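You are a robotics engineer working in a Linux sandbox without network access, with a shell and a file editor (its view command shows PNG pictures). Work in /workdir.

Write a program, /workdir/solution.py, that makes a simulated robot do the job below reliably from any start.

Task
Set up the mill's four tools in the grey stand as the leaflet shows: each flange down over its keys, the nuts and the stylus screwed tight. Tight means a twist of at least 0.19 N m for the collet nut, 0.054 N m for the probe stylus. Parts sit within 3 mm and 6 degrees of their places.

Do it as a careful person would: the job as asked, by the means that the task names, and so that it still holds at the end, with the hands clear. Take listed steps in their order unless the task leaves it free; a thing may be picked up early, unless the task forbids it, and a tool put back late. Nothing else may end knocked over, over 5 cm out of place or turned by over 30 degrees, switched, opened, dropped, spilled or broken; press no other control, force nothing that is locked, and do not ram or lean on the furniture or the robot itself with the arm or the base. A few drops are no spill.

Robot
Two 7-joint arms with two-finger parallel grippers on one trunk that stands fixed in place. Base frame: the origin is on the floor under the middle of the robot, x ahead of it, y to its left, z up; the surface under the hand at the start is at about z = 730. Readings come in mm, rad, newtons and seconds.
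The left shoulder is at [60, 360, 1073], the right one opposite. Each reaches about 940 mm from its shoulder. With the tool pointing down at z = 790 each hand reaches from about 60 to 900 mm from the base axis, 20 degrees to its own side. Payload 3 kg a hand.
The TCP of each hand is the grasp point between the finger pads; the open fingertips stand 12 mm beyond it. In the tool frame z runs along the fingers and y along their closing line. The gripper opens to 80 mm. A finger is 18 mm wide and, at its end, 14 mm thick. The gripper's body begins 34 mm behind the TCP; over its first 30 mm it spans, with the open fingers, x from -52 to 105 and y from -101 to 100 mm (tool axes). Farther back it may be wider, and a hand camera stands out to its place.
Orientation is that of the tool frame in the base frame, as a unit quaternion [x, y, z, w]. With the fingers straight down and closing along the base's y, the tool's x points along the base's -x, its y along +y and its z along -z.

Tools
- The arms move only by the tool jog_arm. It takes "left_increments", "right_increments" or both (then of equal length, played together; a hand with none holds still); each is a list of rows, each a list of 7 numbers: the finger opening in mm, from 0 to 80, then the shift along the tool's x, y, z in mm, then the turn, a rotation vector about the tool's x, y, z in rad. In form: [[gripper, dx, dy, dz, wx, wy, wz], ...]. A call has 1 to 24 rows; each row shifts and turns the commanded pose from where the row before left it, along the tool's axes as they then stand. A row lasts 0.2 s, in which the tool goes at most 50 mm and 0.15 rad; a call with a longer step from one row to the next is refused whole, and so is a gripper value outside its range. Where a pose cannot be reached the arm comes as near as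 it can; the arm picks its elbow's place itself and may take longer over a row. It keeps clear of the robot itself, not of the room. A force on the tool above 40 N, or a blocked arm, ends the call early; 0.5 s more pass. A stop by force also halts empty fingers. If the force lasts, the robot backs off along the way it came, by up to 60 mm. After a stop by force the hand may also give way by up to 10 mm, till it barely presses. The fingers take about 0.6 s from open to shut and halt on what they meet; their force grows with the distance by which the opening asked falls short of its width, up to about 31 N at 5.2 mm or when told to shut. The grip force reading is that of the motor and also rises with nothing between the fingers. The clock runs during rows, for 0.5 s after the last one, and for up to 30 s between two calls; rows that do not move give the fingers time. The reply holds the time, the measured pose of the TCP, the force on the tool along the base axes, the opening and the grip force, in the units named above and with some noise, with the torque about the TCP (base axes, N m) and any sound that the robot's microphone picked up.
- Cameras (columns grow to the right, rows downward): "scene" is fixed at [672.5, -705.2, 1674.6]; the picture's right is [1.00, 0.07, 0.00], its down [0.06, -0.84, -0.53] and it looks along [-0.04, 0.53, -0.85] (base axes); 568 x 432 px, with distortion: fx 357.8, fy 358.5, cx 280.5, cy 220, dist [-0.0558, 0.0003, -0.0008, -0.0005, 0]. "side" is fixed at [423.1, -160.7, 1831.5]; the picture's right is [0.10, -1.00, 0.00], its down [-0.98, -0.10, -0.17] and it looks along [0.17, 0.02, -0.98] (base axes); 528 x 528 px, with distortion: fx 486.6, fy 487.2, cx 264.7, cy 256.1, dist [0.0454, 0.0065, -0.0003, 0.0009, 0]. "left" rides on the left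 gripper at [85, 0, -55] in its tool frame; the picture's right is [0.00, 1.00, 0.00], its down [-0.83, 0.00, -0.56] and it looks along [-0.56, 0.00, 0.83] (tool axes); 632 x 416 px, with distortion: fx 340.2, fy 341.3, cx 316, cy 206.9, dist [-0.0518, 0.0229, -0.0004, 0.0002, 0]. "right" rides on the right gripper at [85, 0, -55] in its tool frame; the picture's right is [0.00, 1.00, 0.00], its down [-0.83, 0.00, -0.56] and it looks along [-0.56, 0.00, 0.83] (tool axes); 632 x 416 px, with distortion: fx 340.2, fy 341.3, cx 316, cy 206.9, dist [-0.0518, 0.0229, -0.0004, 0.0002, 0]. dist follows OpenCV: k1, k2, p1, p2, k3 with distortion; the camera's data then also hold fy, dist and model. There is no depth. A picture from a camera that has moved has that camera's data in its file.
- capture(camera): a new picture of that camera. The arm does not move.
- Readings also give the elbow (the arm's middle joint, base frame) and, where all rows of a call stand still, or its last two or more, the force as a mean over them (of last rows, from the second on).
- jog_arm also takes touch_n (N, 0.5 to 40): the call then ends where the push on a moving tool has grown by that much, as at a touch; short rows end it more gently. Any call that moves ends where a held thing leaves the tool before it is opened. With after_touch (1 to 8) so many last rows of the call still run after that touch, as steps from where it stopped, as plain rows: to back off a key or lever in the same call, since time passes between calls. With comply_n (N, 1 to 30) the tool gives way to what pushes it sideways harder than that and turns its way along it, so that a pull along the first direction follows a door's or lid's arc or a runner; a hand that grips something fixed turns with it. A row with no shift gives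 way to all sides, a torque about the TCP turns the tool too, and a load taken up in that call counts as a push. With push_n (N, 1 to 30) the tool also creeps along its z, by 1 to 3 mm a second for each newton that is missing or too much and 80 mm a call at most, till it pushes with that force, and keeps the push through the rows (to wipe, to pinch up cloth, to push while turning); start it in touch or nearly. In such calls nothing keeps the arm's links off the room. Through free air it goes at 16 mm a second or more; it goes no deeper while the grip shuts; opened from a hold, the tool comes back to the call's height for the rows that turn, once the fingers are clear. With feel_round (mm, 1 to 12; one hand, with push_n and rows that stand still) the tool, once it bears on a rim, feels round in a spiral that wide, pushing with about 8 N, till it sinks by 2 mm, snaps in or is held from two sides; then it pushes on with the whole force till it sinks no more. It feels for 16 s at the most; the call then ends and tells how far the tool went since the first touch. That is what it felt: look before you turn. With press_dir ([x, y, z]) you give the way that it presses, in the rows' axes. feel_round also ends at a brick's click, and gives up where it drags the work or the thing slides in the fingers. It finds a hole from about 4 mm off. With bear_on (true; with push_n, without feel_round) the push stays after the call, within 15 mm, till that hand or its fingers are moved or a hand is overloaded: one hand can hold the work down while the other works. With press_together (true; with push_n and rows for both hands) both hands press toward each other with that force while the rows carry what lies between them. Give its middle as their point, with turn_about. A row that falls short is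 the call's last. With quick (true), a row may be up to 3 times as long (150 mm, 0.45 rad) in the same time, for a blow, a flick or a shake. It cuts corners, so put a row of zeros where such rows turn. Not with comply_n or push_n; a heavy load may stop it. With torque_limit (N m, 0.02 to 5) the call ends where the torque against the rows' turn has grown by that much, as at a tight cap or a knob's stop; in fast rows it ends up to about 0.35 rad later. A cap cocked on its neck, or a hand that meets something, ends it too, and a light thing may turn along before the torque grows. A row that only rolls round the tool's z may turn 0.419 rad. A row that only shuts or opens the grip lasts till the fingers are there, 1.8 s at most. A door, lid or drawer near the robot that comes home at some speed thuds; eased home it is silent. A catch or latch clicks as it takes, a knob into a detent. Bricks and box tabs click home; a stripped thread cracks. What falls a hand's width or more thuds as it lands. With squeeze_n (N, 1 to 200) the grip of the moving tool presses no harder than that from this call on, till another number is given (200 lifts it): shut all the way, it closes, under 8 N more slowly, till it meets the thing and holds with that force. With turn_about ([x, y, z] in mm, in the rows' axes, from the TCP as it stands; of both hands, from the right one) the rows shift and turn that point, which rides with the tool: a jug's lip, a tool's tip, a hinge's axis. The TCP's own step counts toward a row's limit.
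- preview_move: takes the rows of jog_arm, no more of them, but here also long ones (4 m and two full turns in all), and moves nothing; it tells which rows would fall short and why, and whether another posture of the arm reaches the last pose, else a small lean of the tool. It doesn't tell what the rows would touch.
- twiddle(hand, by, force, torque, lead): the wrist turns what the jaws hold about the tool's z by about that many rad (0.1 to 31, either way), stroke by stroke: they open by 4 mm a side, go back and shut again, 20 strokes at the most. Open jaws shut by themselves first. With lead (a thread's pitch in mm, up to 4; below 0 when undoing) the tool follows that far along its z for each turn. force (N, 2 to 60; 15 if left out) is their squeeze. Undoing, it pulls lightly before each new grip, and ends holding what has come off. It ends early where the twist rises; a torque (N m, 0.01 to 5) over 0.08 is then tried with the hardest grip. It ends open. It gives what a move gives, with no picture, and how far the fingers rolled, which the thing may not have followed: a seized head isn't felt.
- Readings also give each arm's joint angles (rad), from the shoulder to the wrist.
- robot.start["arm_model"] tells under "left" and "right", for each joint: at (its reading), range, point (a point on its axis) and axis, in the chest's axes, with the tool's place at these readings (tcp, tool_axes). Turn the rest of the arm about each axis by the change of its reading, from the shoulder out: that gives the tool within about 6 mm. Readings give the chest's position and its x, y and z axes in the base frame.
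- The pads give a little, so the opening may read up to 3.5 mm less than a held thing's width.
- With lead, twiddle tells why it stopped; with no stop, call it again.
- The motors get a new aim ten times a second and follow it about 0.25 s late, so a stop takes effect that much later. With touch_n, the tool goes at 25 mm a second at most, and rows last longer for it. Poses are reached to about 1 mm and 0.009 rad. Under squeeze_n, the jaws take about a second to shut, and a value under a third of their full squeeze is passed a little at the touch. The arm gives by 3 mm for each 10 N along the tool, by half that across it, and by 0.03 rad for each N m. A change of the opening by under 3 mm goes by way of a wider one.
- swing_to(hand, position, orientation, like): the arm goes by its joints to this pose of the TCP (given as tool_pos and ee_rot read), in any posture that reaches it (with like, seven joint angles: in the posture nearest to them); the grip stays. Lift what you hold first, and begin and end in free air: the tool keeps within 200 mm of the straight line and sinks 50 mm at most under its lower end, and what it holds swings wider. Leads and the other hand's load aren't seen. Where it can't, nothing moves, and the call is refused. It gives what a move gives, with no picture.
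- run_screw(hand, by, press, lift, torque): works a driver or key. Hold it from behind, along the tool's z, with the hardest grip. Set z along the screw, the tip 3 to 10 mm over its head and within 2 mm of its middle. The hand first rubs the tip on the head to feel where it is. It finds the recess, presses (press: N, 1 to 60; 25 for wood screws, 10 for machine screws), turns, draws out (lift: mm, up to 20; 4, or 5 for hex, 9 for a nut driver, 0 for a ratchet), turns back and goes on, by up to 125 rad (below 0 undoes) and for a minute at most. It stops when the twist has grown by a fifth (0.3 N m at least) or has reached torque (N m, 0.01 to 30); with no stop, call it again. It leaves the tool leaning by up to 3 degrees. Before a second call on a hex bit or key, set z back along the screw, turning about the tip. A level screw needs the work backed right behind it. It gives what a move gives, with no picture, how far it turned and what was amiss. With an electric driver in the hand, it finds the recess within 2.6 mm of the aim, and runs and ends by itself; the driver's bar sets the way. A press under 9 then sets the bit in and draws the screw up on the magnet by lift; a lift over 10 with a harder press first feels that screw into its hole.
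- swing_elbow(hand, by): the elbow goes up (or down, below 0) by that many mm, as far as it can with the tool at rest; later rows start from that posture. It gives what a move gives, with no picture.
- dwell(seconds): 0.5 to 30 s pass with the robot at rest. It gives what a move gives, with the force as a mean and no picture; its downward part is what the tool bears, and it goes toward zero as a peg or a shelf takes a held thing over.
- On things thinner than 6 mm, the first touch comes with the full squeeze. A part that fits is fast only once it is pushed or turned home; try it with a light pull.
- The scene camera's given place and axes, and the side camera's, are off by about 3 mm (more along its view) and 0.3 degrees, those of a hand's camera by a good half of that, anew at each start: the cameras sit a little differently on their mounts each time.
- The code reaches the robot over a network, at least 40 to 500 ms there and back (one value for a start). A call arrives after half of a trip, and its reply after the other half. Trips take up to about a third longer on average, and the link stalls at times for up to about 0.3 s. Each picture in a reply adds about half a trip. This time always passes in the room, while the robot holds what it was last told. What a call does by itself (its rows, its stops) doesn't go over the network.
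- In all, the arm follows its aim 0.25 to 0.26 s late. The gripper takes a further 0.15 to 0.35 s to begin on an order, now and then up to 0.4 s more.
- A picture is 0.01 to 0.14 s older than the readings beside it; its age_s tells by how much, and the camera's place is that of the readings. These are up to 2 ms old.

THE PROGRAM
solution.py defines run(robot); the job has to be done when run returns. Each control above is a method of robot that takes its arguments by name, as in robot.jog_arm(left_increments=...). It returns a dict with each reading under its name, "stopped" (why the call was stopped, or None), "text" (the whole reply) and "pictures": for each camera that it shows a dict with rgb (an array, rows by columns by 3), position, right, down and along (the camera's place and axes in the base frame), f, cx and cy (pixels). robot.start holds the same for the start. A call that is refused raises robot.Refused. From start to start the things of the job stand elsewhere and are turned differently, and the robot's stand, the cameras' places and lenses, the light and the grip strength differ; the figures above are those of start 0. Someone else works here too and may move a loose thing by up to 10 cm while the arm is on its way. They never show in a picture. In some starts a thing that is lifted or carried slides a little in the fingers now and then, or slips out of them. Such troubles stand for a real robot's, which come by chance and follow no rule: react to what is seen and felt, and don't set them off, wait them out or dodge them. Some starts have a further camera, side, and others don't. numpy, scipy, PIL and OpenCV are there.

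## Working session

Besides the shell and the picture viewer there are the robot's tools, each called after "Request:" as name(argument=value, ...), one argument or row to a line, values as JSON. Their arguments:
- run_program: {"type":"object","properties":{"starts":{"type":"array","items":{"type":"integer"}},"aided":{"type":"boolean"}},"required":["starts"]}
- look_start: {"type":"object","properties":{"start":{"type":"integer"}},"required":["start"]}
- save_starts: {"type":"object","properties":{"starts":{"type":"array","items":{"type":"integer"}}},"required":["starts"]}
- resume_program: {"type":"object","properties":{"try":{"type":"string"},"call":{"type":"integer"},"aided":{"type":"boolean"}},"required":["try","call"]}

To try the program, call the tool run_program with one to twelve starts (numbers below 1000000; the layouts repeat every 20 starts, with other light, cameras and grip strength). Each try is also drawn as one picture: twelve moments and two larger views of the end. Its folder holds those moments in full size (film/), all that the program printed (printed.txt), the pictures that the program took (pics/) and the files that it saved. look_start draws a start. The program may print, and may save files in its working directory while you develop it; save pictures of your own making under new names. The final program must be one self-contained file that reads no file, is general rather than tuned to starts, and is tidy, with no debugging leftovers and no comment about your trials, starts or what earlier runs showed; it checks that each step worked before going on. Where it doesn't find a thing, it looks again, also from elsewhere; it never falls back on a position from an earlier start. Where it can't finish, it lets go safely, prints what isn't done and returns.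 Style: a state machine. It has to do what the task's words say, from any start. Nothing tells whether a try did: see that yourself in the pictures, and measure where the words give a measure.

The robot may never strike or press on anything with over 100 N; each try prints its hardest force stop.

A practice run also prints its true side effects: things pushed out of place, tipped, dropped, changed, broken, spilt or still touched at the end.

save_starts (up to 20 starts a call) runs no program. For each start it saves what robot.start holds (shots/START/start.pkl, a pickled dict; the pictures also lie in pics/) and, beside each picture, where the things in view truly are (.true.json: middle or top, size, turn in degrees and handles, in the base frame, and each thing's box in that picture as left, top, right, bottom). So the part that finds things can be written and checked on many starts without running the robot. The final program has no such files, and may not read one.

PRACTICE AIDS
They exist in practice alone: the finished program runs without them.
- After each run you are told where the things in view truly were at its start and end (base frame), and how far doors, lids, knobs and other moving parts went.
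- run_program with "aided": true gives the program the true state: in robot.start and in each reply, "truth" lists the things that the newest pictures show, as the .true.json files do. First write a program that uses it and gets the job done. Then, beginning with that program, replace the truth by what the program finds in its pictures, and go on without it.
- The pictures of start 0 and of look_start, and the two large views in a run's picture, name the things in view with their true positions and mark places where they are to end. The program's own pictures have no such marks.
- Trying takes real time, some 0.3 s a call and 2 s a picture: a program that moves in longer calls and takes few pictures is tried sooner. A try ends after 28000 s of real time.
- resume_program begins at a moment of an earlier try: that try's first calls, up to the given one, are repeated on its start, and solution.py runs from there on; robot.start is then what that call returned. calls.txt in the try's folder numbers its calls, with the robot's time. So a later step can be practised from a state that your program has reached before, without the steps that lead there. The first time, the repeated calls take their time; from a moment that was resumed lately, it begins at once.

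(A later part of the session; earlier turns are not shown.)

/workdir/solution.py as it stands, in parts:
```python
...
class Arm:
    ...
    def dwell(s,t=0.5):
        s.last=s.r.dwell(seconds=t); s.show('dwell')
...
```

View /workdir/v/a.png

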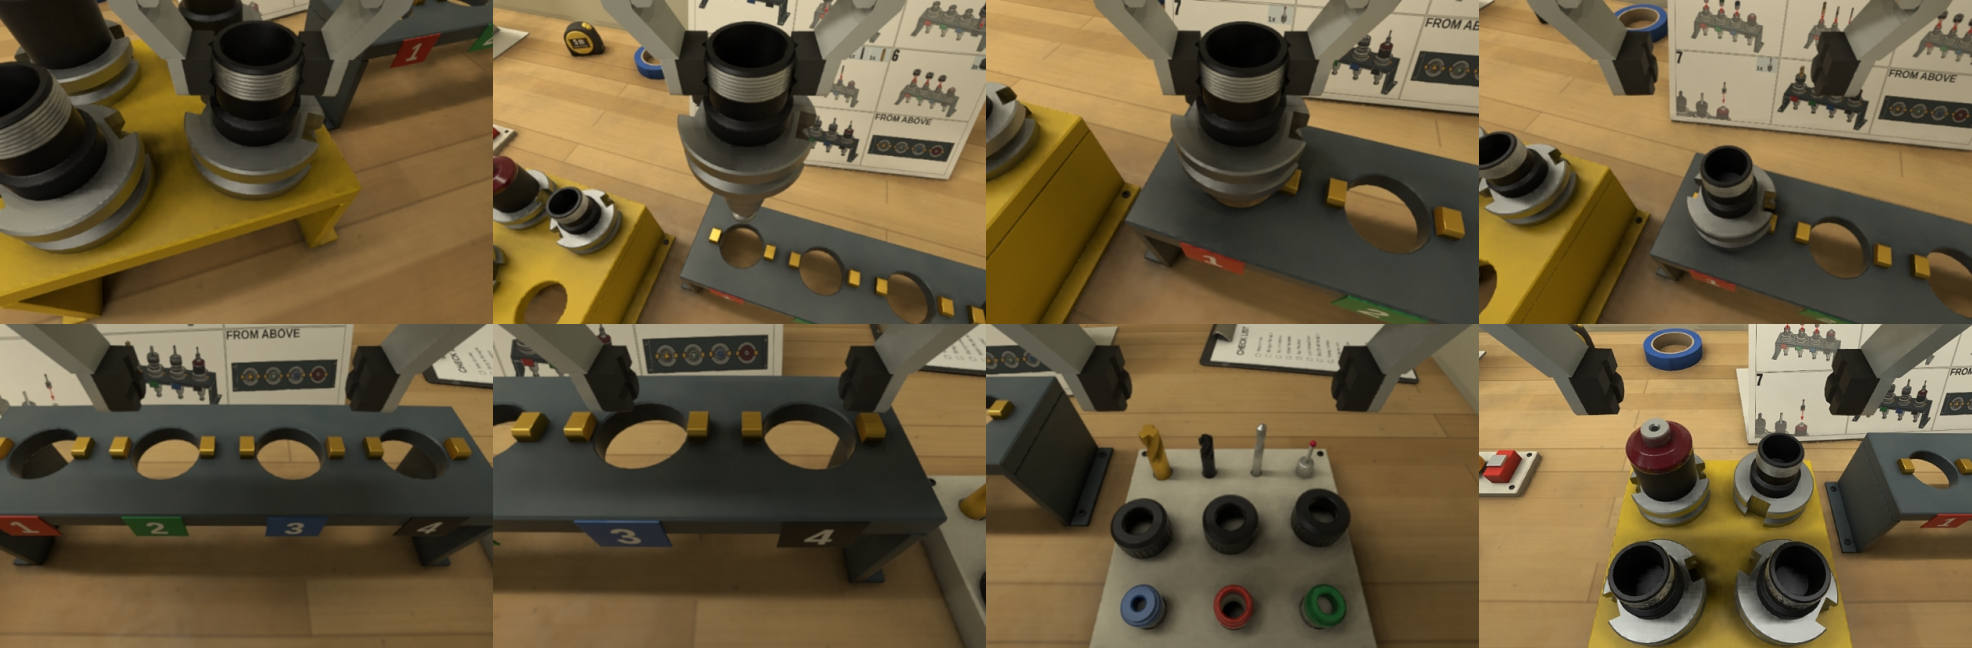

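```bash
cd /workdir; python3 - <<'E'
import pickle
s=pickle.load(open('shots/0/start.pkl','rb'))
print(s.keys())
import pprint; pprint.pprint(s['arm_model']['right'],width=200)
c=s['pictures']['right']; print({k:v for k,v in c.items() if k!='rgb'})
E
tail -30 runs/010_start0/calls.txt | cut -c1-200; head -40 runs/010_start0/printed.txt | cut -c1-260; cat exp/e8.py
```

```text
dict_keys(['stopped', 'text', 'clock', 'left_tool_pos', 'left_ee_rot', 'left_force', 'left_ft_torque', 'left_opening', 'left_finger_force', 'left_joint angles', 'left_elbow', 'right_tool_pos', 'right_ee_rot', 'right_force', 'right_ft_torque', 'right_opening', 'right_finger_force', 'right_joint angles', 'right_elbow', 'chest position', 'chest axes', 'pictures', 'arm_model'])
{'at': [0.11851, -0.25412, 0.13038, 2.43543, 0.04014, 0.95871, 0.22148],
 'axis': [[0.0, 0.0, 1.0], [-0.1183, 0.993, 0.0], [-0.2496, -0.0297, 0.9679], [-0.2422, 0.9697, -0.0327], [0.7983, 0.1801, -0.5747], [-0.2199, 0.9755, 0.0002], [-0.0002, 0.0001, -1.0]],
 'point': [[60.0, -360.0, 0.0], [60.0, -360.0, 0.0], [-18.9, -369.4, 305.9], [58.5, -349.4, 326.4], [410.5, -266.6, 173.2], [410.5, -266.6, 173.2], [496.4, -247.2, 66.2]],
 'range': [[-2.86234, 2.86234], [-1.72788, 1.72788], [-2.86234, 2.86234], [0.10472, 3.03687], [-2.86234, 2.86234], [-0.57596, 3.12414], [-3.64774, 2.07694]],
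 'slides': [False, False, False, False, False, False, False],
 'tcp': [496.3, -247.2, -33.8],
 'tool_axes': [[-1.0, -0.0003, 0.0002], [-0.0003, 1.0, 0.0001], [-0.0002, 0.0001, -1.0]]}
{'position': array([ 412. , -247.3, 1093.8]), 'right': array([ 0.e+00,  1.e+00, -8.e-04]), 'down': array([8.274e-01, 4.000e-04, 5.616e-01]), 'along': array([ 5.616e-01, -6.000e-04, -8.274e-01]), 'f': 340.2, 'cx': 316.0, 'cy': 206.9, 'fy': 341.3, 'dist': array([-0.0518,  0.0229, -0.0004,  0.0002,  0.    ]), 'model': 'radial', 'age_s': 0.035}
294 475.1 s capture
295 476.4 s jog_arm
296 478.9 s jog_arm
297 479.7 s jog_arm
298 480.7 s jog_arm
299 484.1 s jog_arm
300 484.1 s capture
301 485.3 s jog_arm
302 487.9 s jog_arm
303 488.7 s jog_arm
304 489.9 s jog_arm
305 493.2 s jog_arm
306 493.3 s capture
307 494.5 s jog_arm
308 497.1 s jog_arm
309 497.9 s jog_arm
310 499.1 s jog_arm
311 502.4 s jog_arm
312 502.5 s capture
313 504.0 s jog_arm
314 506.6 s jog_arm
315 507.4 s jog_arm
316 508.7 s jog_arm
317 511.6 s jog_arm
318 511.7 s capture
319 512.8 s dwell
320 513.9 s dwell
321 516.2 s jog_arm
322 517.3 s dwell
323 517.4 s capture
r go at [ 669.8 -149.1  901.3] err [-0.2 -0.6  0.3] [-2. -1.  7.] F [-0.1, -0.5, 0.3] T [0.01, 0.01, 0.01] op 53.8 0.1 t 390.5 
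r go at [ 669.9 -149.2  901.4] err [-0.1 -0.7  0.4] [-1. -3.  2.] F [0.2, -0.4, 0.2] T [-0.01, 0.01, 0.0] op 53.8 0.0 t 391.2 
r grip 0 at [ 669.9 -149.2  901.3] err [-0.1 -0.7  0.3] [-1. -3.  2.] F [0.2, -0.9, -0.5] T [0.02, -0.01, -0.01] op 40.8 31.3 t 392.9 
r roll 2.20 at [ 670.1 -148.6  900.9] err [ 0.1 -0.1 -0.1] [ 2. -1. -0.] F [0.0, 2.3, 0.8] T [0.05, 0.01, 0.02] op 40.8 30.4 t 395.1 
    yaw -66.1
r grip 52 at [ 670.2 -148.7  900.9] err [ 0.2 -0.2 -0.1] [ 1. -3. -2.] F [-0.2, 0.6, 0.2] T [0.0, -0.02, 0.0] op 52.0 0.1 t 396.3 
r roll -2.20 at [ 669.9 -148.8  901.1] err [-0.1 -0.3  0.1] [-2. -1.  4.] F [0.3, -0.1, 0.4] T [0.01, 0.01, -0.01] op 52.0 0.0 t 398.0 
    yaw 60.3
r go at [ 669.8 -149.   901.4] err [-0.2 -0.5  0.4] [ 3. -1. -2.] F [0.0, -0.1, 0.5] T [0.0, -0.01, -0.02] op 52.0 0.0 t 398.8 
r grip 0 at [ 670.  -149.1  901.5] err [ 0.  -0.6  0.5] [ 3. -1. -2.] F [0.5, 0.0, -0.1] T [0.02, 0.02, -0.01] op 41.4 30.9 t 400.3 
r roll 2.20 at [ 670.2 -148.4  901.1] err [0.2 0.1 0.1] [-1. -2. -2.] F [0.7, 1.0, 0.5] T [0.02, 0.02, 0.01] op 41.4 30.8 t 402.4 
    yaw -66.2
r grip 52 at [ 670.2 -148.4  901. ] err [0.2 0.1 0. ] [-1. -2. -0.] F [0.2, -0.3, -0.8] T [-0.01, -0.01, 0.03] op 52.3 0.1 t 403.6 
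r roll -2.20 at [ 669.8 -148.2  901. ] err [-0.2  0.3  0. ] [-2. -4.  4.] F [-0.2, 0.4, -0.1] T [-0.02, 0.01, -0.02] op 52.3 0.0 t 405.4 
    yaw 60.3
r go at [ 669.9 -148.9  900.9] err [-0.1 -0.4 -0.1] [-2. -4. -2.] F [0.1, -0.6, -0.2] T [-0.03, -0.04, 0.0] op 52.3 0.1 t 406.1 
r grip 0 at [ 670.  -148.9  901. ] err [ 0.  -0.4  0. ] [-1. -3. -2.] F [0.1, 0.3, 0.6] T [-0.05, 0.01, -0.01] op 41.6 30.8 t 407.8 
r roll 2.20 at [ 669.9 -148.5  900.5] err [-0.1  0.  -0.5] [-2.  1.  2.] F [-0.4, -0.5, 1.3] T [0.0, 0.08, -0.04] op 41.6 30.8 t 410.0 
    yaw -65.9
r grip 52 at [ 669.9 -148.5  900.5] err [-0.1  0.  -0.5] [-3.  2.  2.] F [0.6, 0.5, 0.6] T [0.01, 0.0, 0.01] op 51.8 0.0 t 411.5 
r roll -2.20 at [ 670.1 -149.2  900.7] err [ 0.1 -0.7 -0.3] [-1. -3.  7.] F [0.4, 0.4, 0.0] T [0.02, 0.03, -0.04] op 51.8 0.0 t 413.2 
    yaw 60.4
r go at [ 670.  -148.8  900.9] err [ 0.  -0.3 -0.1] [-2. -4. -3.] F [-0.1, 0.2, -1.1] T [0.0, -0.04, -0.02] op 51.8 0.0 t 414.0 
r grip 0 at [ 670.1 -148.8  900.9] err [ 0.1 -0.3 -0.1] [-2. -4. -3.] F [1.9, -0.8, 0.0] T [-0.01, 0.06, -0.05] op 41.4 30.8 t 415.6 
r roll 2.20 at [ 670.  -148.7  900.4] err [ 0.  -0.2 -0.6] [ 1.  2. -0.] F [1.1, 0.8, 0.0] T [0.02, 0.01, -0.01] op 41.4 30.7 t 418.6 
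    yaw -66.1
r grip 52 at [ 670.2 -148.4  900.8] err [ 0.2  0.1 -0.2] [ 1.  2. -0.] F [0.1, -0.3, -1.0] T [0.01, -0.02, 0.02] op 52.7 0.1 t 420.5 
r roll -2.20 at [ 670.3 -148.8  900.6] err [ 0.3 -0.3 -0.4] [2. 1. 4.] F [-0.1, -0.1, 0.3] T [0.0, -0.01, 0.02] op 52.7 0.0 t 422.2 
    yaw 60.3
r go at [ 670.3 -148.7  900.7] err [ 0.3 -0.2 -0.3] [ 2.  1. -2.] F [-0.3, 0.2, 0.4] T [-0.03, -0.01, 0.01] op 52.7 0.1 t 423.0 
r grip 0 at [ 670.1 -148.6  900.7] err [ 0.1 -0.1 -0.3] [ 2.  1. -2.] F [-0.5, -0.7, 0.1] T [-0.1, -0.11, 0.05] op 41.2 31.3 t 424.5 
r roll 2.20 at [ 670.  -149.1  900.4] err [ 0.  -0.6 -0.6] [-1. -2. -0.] F [-1.0, 0.7, 0.8] T [0.01, -0.02, -0.05] op 41.2 31.5 t 426.7 
    yaw -66.1
r grip 52 at [ 670.  -149.2  900.4] err [ 0.  -0.7 -0.6] [-1. -2.  1.] F [-0.1, 0.1, 0.0] T [-0.02, 0.04, 0.01] op 51.8 0.0 t 427.9 
r roll -2.20 at [ 669.7 -148.4  900.6] err [-0.3  0.1 -0.4] [ 5. -4.  9.] F [0.0, 0.8, 0.5] T [-0.01, 0.0, -0.07] op 51.8 0.0 t 429.6 
    yaw 60.5
r go at [ 669.9 -148.8  900.7] err [-0.1 -0.3 -0.3] [ 5. -4. -2.] F [-0.4, -0.3, -0.5] T [0.02, 0.01, -0.02] op 51.8 0.0 t 430.4 
r grip 0 at [ 670.1 -148.9  900.8] err [ 0.1 -0.4 -0.2] [ 6. -3. -2.] F [0.4, 0.2, -0.7] T [0.02, 0.03, 0.02] op 40.3 31.0 t 432.1 
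r roll 2.20 at [ 670.4 -148.9  900.7] err [0. 0. 0.] [0. 0. 0.] F [0.9, 2.2, 0.6] T [0.11, -0.02, -0.04] op 40.7 30.8 t 433.7 ['stopped in row 6 (right hand): the torque grew by the amount asked; the commanded pose is now the measured one']
    yaw -3.4
def run(robot):
    A=Arm(robot,'right');L=Arm(robot,'left')
    # left hand horizontal-ish, looking toward -y
    L.go([520,200,1050],ori(-90,0))
    L.go([520,130,1050],ori(-90,56))
    c=L.snap('t')
    cp=np.array(c['position']);print(cp,c['along'])
    A.grip=42
    for i,(yaw,pitch,dz) in enumerate([(0,0,-34),(-90,0,-34),(90,0,-34),(0,0,30),(-45,0,60)]):
        A.go([cp[0],cp[1]-260,cp[2]+dz],ori(yaw,pitch),still=1)
        d=L.snap(f'h{i}'); 
        pickle.dump(A.meas(),open(f'pose{i}.pkl','wb'))
    A.go([cp[0],cp[1]-260,cp[2]+dz],ori(0,0),still=1)
```

```bash
cd /workdir; df -h . | tail -1; cat runs/010_start0/pics/281_right.json; cat > exp/p1.py <<'E'
import numpy as np, cv2, pickle, math, json
from scipy.spatial.transform import Rotation as Rot
np.set_printoptions(suppress=True,linewidth=200,precision=1)
DOWN=np.diag([-1.0,1.0,-1.0])
def ori(yaw=0,pitch=0):
    return Rot.from_euler('ZY',[yaw,-pitch],degrees=True).as_matrix()@DOWN
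class Lost(Exception): pass
class Arm:
    def __init__(s,robot,side):
        s.r=robot;s.side=side;s.last=robot.start;s.grip=80.0;s.log=[];s.holding=None
        s.sync(0,0)
    def g(s,k): return s.last[s.side+'_'+k]
    def meas(s):
        return np.array(s.g('tool_pos'),float),Rot.from_quat(s.g('ee_rot')).as_matrix()
    def sync(s,yaw=None,pitch=None):
        s.p,s.R=s.meas()
        y=math.degrees(math.atan2(-s.R[0,1],s.R[1,1]))
        ref=s.yaw if yaw is None else yaw
        s.yaw=ref+(y-ref+180)%360-180
        if pitch is not None: s.pitch=pitch
    def show(s,tag):
        m,Rm=s.meas()
        ex=[l[:170] for l in s.last['text'].split('\n') if not l.startswith(('clock','left_','right_','chest','left joints','right joints','stops so far','truth'))]
        print('%6.1f'%s.last['clock'],tag,m,'err',m-s.p,(1000*Rot.from_matrix(Rm@s.R.T).as_rotvec()).round(0),'yaw %.0f'%s.yaw,'F',s.g('force'),'T',s.g('ft_torque'),'op',s.g('opening'),'j7',s.g('joint angles')[6],ex or '')
    def play(s,poses,tag,**k):
        # poses: (p,yaw,pitch,grip)
        for i in range(0,len(poses),24):
            rows=[];p,R=s.p,s.R;y0=s.yaw
            part=poses[i:i+24]
            for q,yaw,pitch,g in part:
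                Rn=ori(yaw,pitch)
                rows.append([float(v) for v in [g,*(R.T@(q-p)),*Rot.from_matrix(R.T@Rn).as_rotvec()]]);p,R=q,Rn
            s.last=s.r.jog_arm(**{s.side+'_increments':rows},**k)
            s.p,s.R,s.yaw,s.pitch,s.grip=p,R,yaw,pitch,g
            s.show(tag)
            if s.last['stopped'] or 'push_n' in k:
                m,Rm=s.meas()
                j=int(np.argmin([np.linalg.norm(Rot.from_matrix(Rm.T@ori(a[1],a[2])).as_rotvec()) for a in part]))
                s.sync(part[j][1],part[j][2])
            if s.last['stopped']: break
        return s.last['stopped']
    def go(s,*wps,step=45,rstep=8,still=0,grip=None,tag='go',**k):
        poses=[];p,yaw,pitch=s.p,s.yaw,s.pitch;g=s.grip if grip is None else grip
        for w in wps:
            q=np.array(w[:3],float);y1=w[3] if len(w)>3 else yaw;p1=w[4] if len(w)>4 else 0
            n=max(1,math.ceil(max(np.linalg.norm(q-p)/step,math.hypot(y1-yaw,p1-pitch)/rstep)))
            poses+=[(p+(q-p)*t,yaw+(y1-yaw)*t,pitch+(p1-pitch)*t,g) for t in np.arange(1,n+1)/n]
            p,yaw,pitch=q,y1,p1
        poses+=[poses[-1]]*still
        st=s.play(poses,tag,**k)
        if s.holding and s.g('opening')<s.holding-3.5: raise Lost()
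        return st
    def roll(s,deg,dz=0,rate=0.4,tag='roll',**k):
        n=math.ceil(abs(math.radians(deg))/rate)
        rows=[[s.grip,0,0,0,0,0,math.radians(deg)/n]]*n
        if dz: rows=[[s.grip,0,0,dz/n,0,0,math.radians(deg)/n]]*n
        y0=s.yaw
        s.last=s.r.jog_arm(**{s.side+'_increments':rows},**k)
        s.p=s.p+s.R[:,2]*dz;s.R=s.R@Rot.from_rotvec([0,0,math.radians(deg)]).as_matrix();s.yaw-=deg
        if s.last['stopped'] or 'push_n' in k: s.sync(y0-deg/2)
        s.show(tag)
        return s.last['stopped']
    def fix(s,tol=0.45,n=2):
        p,yaw,pitch=s.p.copy(),s.yaw,s.pitch
        for i in range(n):
            m,Rm=s.meas()
            if np.abs(m-p)[:2].max()<tol and np.linalg.norm(Rot.from_matrix(Rm@s.R.T).as_rotvec())<0.008: break
            s.p,s.R=m,Rm
            s.go((*p,yaw,pitch),still=1,tag='fix')
    def hand(s,g,**k):
        s.grip=g;s.last=s.r.jog_arm(**{s.side+'_increments':[[g,0,0,0,0,0,0]]},**k);s.show('grip %g'%g)
        s.holding=s.g('opening') if g==0 else None
    def snap(s,name,*names):
        r=s.r.capture(camera=s.side);t=r.get('truth') or []
        s.log.append(dict(name=name,tool=[float(v) for v in s.meas()[0]],rot=[float(v) for v in s.g('ee_rot')],yaw=s.yaw,pitch=s.pitch,opening=s.g('opening'),truth=t))
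        json.dump(s.log,open('log.json','w'))
        for x in t:
            if any(n in x['name'] for n in names): print('   TRUE',name,x['name'],x['centre'],x['yaw'],x['tilt'],x['foot_top_z'])
        return t
PK=[(670,-66.4),(670,-148.4),(670,-230.4),(670,-312.4)]
def near(t,name,xy):
    c=[x for x in t if name in x['name']]
    return min(c,key=lambda x:np.hypot(x['centre'][0]-xy[0],x['centre'][1]-xy[1])) if c else None
def holder(A,k,x,y,slot):
    name='probe' if k==3 else 'chuck'
    y0=slot+75;y1=-15
    A.go((*A.p[:2],max(A.p[2],950)),(x,y,950,y0),grip=62,still=1)
    A.snap(f'H{k}_pre');A.fix()
    A.go((x,y,876),step=20,touch_n=10);A.hand(0)
    A.go((x,y,886),(x,y,1035),step=30,tag='lift')
    px,py=PK[k]
    A.go((px,py,1035,y1),(px,py,985),step=40,still=2,tag='carry');A.fix(tol=1.5)
    A.snap(f'H{k}_held',name)
    A.go((px,py,896),step=22,still=2,tag='down');A.fix()
    A.go((px,py,871),step=3,touch_n=6,tag='seat')
    if A.p[2]>879:
        print('ON KEYS');A.snap(f'H{k}_keys',name)
        for d in (4,-8,4):
            A.roll(d,rate=0.015,push_n=5)
            if A.p[2]<879: break
    A.hand(62);A.go((px,py,950),step=30)
    A.snap(f'H{k}_put',name)
def small(A,tag,name,k,x,y,zg,op,yaw,yaw1,zc,zh,zend,touch,release=True):
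    A.go((*A.p[:2],max(A.p[2],zc)),(x,y,max(A.p[2],zc),yaw),(x,y,zg+60),grip=op,still=1)
    t=A.snap(f'{tag}_pre',name)
    if name=='nut':
        c=near(t,'nut',(x,y))['centre'];print('NUT shift',c[0]-x,c[1]-y);x,y=c[:2]
        A.go((x,y,zg+60),still=1)
    A.fix()
    A.go((x,y,zg),step=20,touch_n=8);A.hand(0)
    px,py=PK[k]
    A.go((x,y,zg+25),step=15,tag='lift')
    A.go((x,y,zc),(px,py,zc,yaw1),(px,py,zh),step=40,still=2,tag='carry');A.fix()
    A.snap(f'{tag}_held',name)
    A.go((px,py,zend),step=3,touch_n=touch,tag='insert')
    if release:
        A.hand(op);A.go((px,py,zc),step=30)
        A.snap(f'{tag}_put',name)
def strokes(A,k,z,hi,lo,op,limit,n,name):
    px,py=PK[k]
    for i in range(n):
        A.hand(op)
        if hi-A.yaw>1: A.roll(A.yaw-hi)
        A.go((px,py,z(i),hi),tag='centre');A.hand(0)
        if A.roll(hi-lo,rate=0.3,torque_limit=limit): return True
        if i%3==0: A.snap(f'{name}{k}_s{i}',name)
def lean(A,k,n):
    px,py=PK[k];P=-30
    def pose(yaw,g,dz=0,back=0):
        R=ori(yaw,P);return (np.array([px,py,889.0+dz])-R[:,2]*(8+back),yaw,P,g)
    def arc(a,b,g): return [pose(y,g) for y in np.linspace(a,b,math.ceil(abs(a-b)/8)+1)[1:]]
    A.hand(54);A.go((px,py,990))
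    q=pose(-60,54,dz=70)[0];A.go((*q,-60,P),still=1);A.fix()
    A.go((*pose(-60,54)[0],-60,P),step=6,touch_n=6,tag='lean in')
    for i in range(n):
        A.play(arc(A.yaw,-12,54),'back',touch_n=8) if i==0 else A.play(arc(A.yaw,-12,54),'back')
        A.hand(0)
        st=A.play(arc(-12,-108,0),'lean',torque_limit=0.3)
        if i%3==0 or st: A.snap(f'lean{i}','nut','chuck','drill')
        if st: break
        A.hand(54)
    A.play([pose(A.yaw-2*j,0) for j in range(1,7)],'check',torque_limit=0.45)
    A.hand(54);A.go((*(A.p+[0,0,90]),A.yaw,P),step=20);A.go((px,py,1000,0))
def run(robot):
    A=Arm(robot,'right');L=Arm(robot,'left')
    L.go((450,480,1100));A.last=L.last
    for i,y in enumerate((-480,-180,120)):
        A.go((600,y,1100,0,-20));t=A.snap(f'S{i}')
        if i==0: nuts=sorted([x['centre'][:2] for x in t if 'nut' in x['name']],key=lambda c:-c[1])
    A.go((600,132,970,0,-10));A.snap('R0')
    A.go((600,132,970,90,-10));A.snap('R1')
    for i,w in enumerate([(670,-230,930,-90),(670,-189,930,0),(670,-148,930,90),(670,-189,930,180)]):
        if i==0: A.go((670,-230,970,-90))
        A.go(w,still=1);A.snap(f'C{i}')
    def attempt(f,*a,**k):
        try: f(A,*a,**k);return True
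        except Lost:
            print('LOST',a[:2]);A.holding=None;A.sync();A.r.dwell(seconds=2)
            A.snap('lost0','c','m','d','p');A.go((*A.p[:2],1060,A.yaw),grip=80)
            for i,y in enumerate((-480,-180,120)):
                A.go((600,y,1100,0,-20));A.snap(f'lost{i+1}','c','m','d','p')
            A.go((600,-180,1060,0))
            return False
    ok=[attempt(holder,k,*h) for k,h in enumerate([(559,91,-125),(559,173,-65),(641,91,-30),(641,173,-75)])]
    A.go((600,-512,960,0),(600,-512,880,0),still=1);A.snap('T0')
    A.go((600,-512,900,90),still=1);A.snap('T1')
    for k,(n,y) in enumerate([('large',-512),('medium',-570),('small',-454)]):
        ok[k]=ok[k] and attempt(small,f'K{k}',n,k,547,y,781,40,0,0,955,925,890,4)
    for k,(n,y,d,top) in enumerate([('end mill',-446,16,808),('chamfer',-490,12,804),('drill',-534,8,814)]):
        L_=top-734
        ok[k]=ok[k] and attempt(small,f'M{k}',n,k,667,y,top-10,d+14,60,0,L_+910,L_+891,L_+845,5)
    for k in range(3):
        if not ok[k]: continue
        if not attempt(small,f'N{k}','nut',k,*nuts[k],779,54,90,90 if k else 60,985,972,899,4,release=False): continue
        A.holding=None
        A.roll(110,rate=0.14,push_n=3,tag='start');A.snap(f'N{k}_start','nut')
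        if k==0: done=strokes(A,k,lambda i:903,190,-80,52,0.3,10,'nut')
        if k==1: done=strokes(A,k,lambda i:903,155,25,52,0.3,20,'nut')
        if k==2:
            strokes(A,k,lambda i:908.5,190,-80,52,0.3,1,'nut');lean(A,k,20);continue
        A.roll(12,rate=0.03,torque_limit=0.45,tag='check');A.snap(f'N{k}_tight','nut','chuck')
        A.hand(54);A.go((*PK[k],990),step=30);A.snap(f'N{k}_put')
    if ok[3] and attempt(small,'Y','stylus',3,667,-578,769,28,0,90,960,930,912,3,release=False):
        A.holding=None
        A.roll(170,rate=0.14,push_n=2,tag='start');A.snap('Y_start','stylus')
        z=A.p[2]
        strokes(A,3,lambda i:918.5,190,-90,24,0.1,10,'stylus')
        A.snap('Y_tight','stylus','probe')
        A.hand(30);A.go((*PK[3],1000),step=30)
    A.go((620,-189,1000,0));A.snap('end','c','m','d','p')
E
cp exp/p1.py solution.py; python3 -c "import solution"
```

```text
/dev/vda        252G  1.6G   80G   2% /
{"position": [591.1, -120.4, 958.8], "right": [0.347, 0.9378, 0.0145], "down": [0.7762, -0.2958, 0.5568], "along": [0.5264, -0.182, -0.8305], "f": 340.2, "cx": 316.0, "cy": 206.9, "fy": 341.3, "dist": [-0.0518, 0.0229, -0.0004, 0.0002, 0], "model": "radial", "age_s": 0.027}
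```

```bash
cd /workdir; python3 - <<'E'
s=open('exp/p1.py').read()
s=s.replace("*nuts[k],779,54,90,90 if k else 60,985,972,899,4,release=False","*nuts[k],784 if k==2 else 779,54,90,150,990,977,904 if k==2 else 899,4,release=False")
open('exp/p1.py','w').write(s)
E
cp exp/p1.py solution.py
```

```text
(no output)
```

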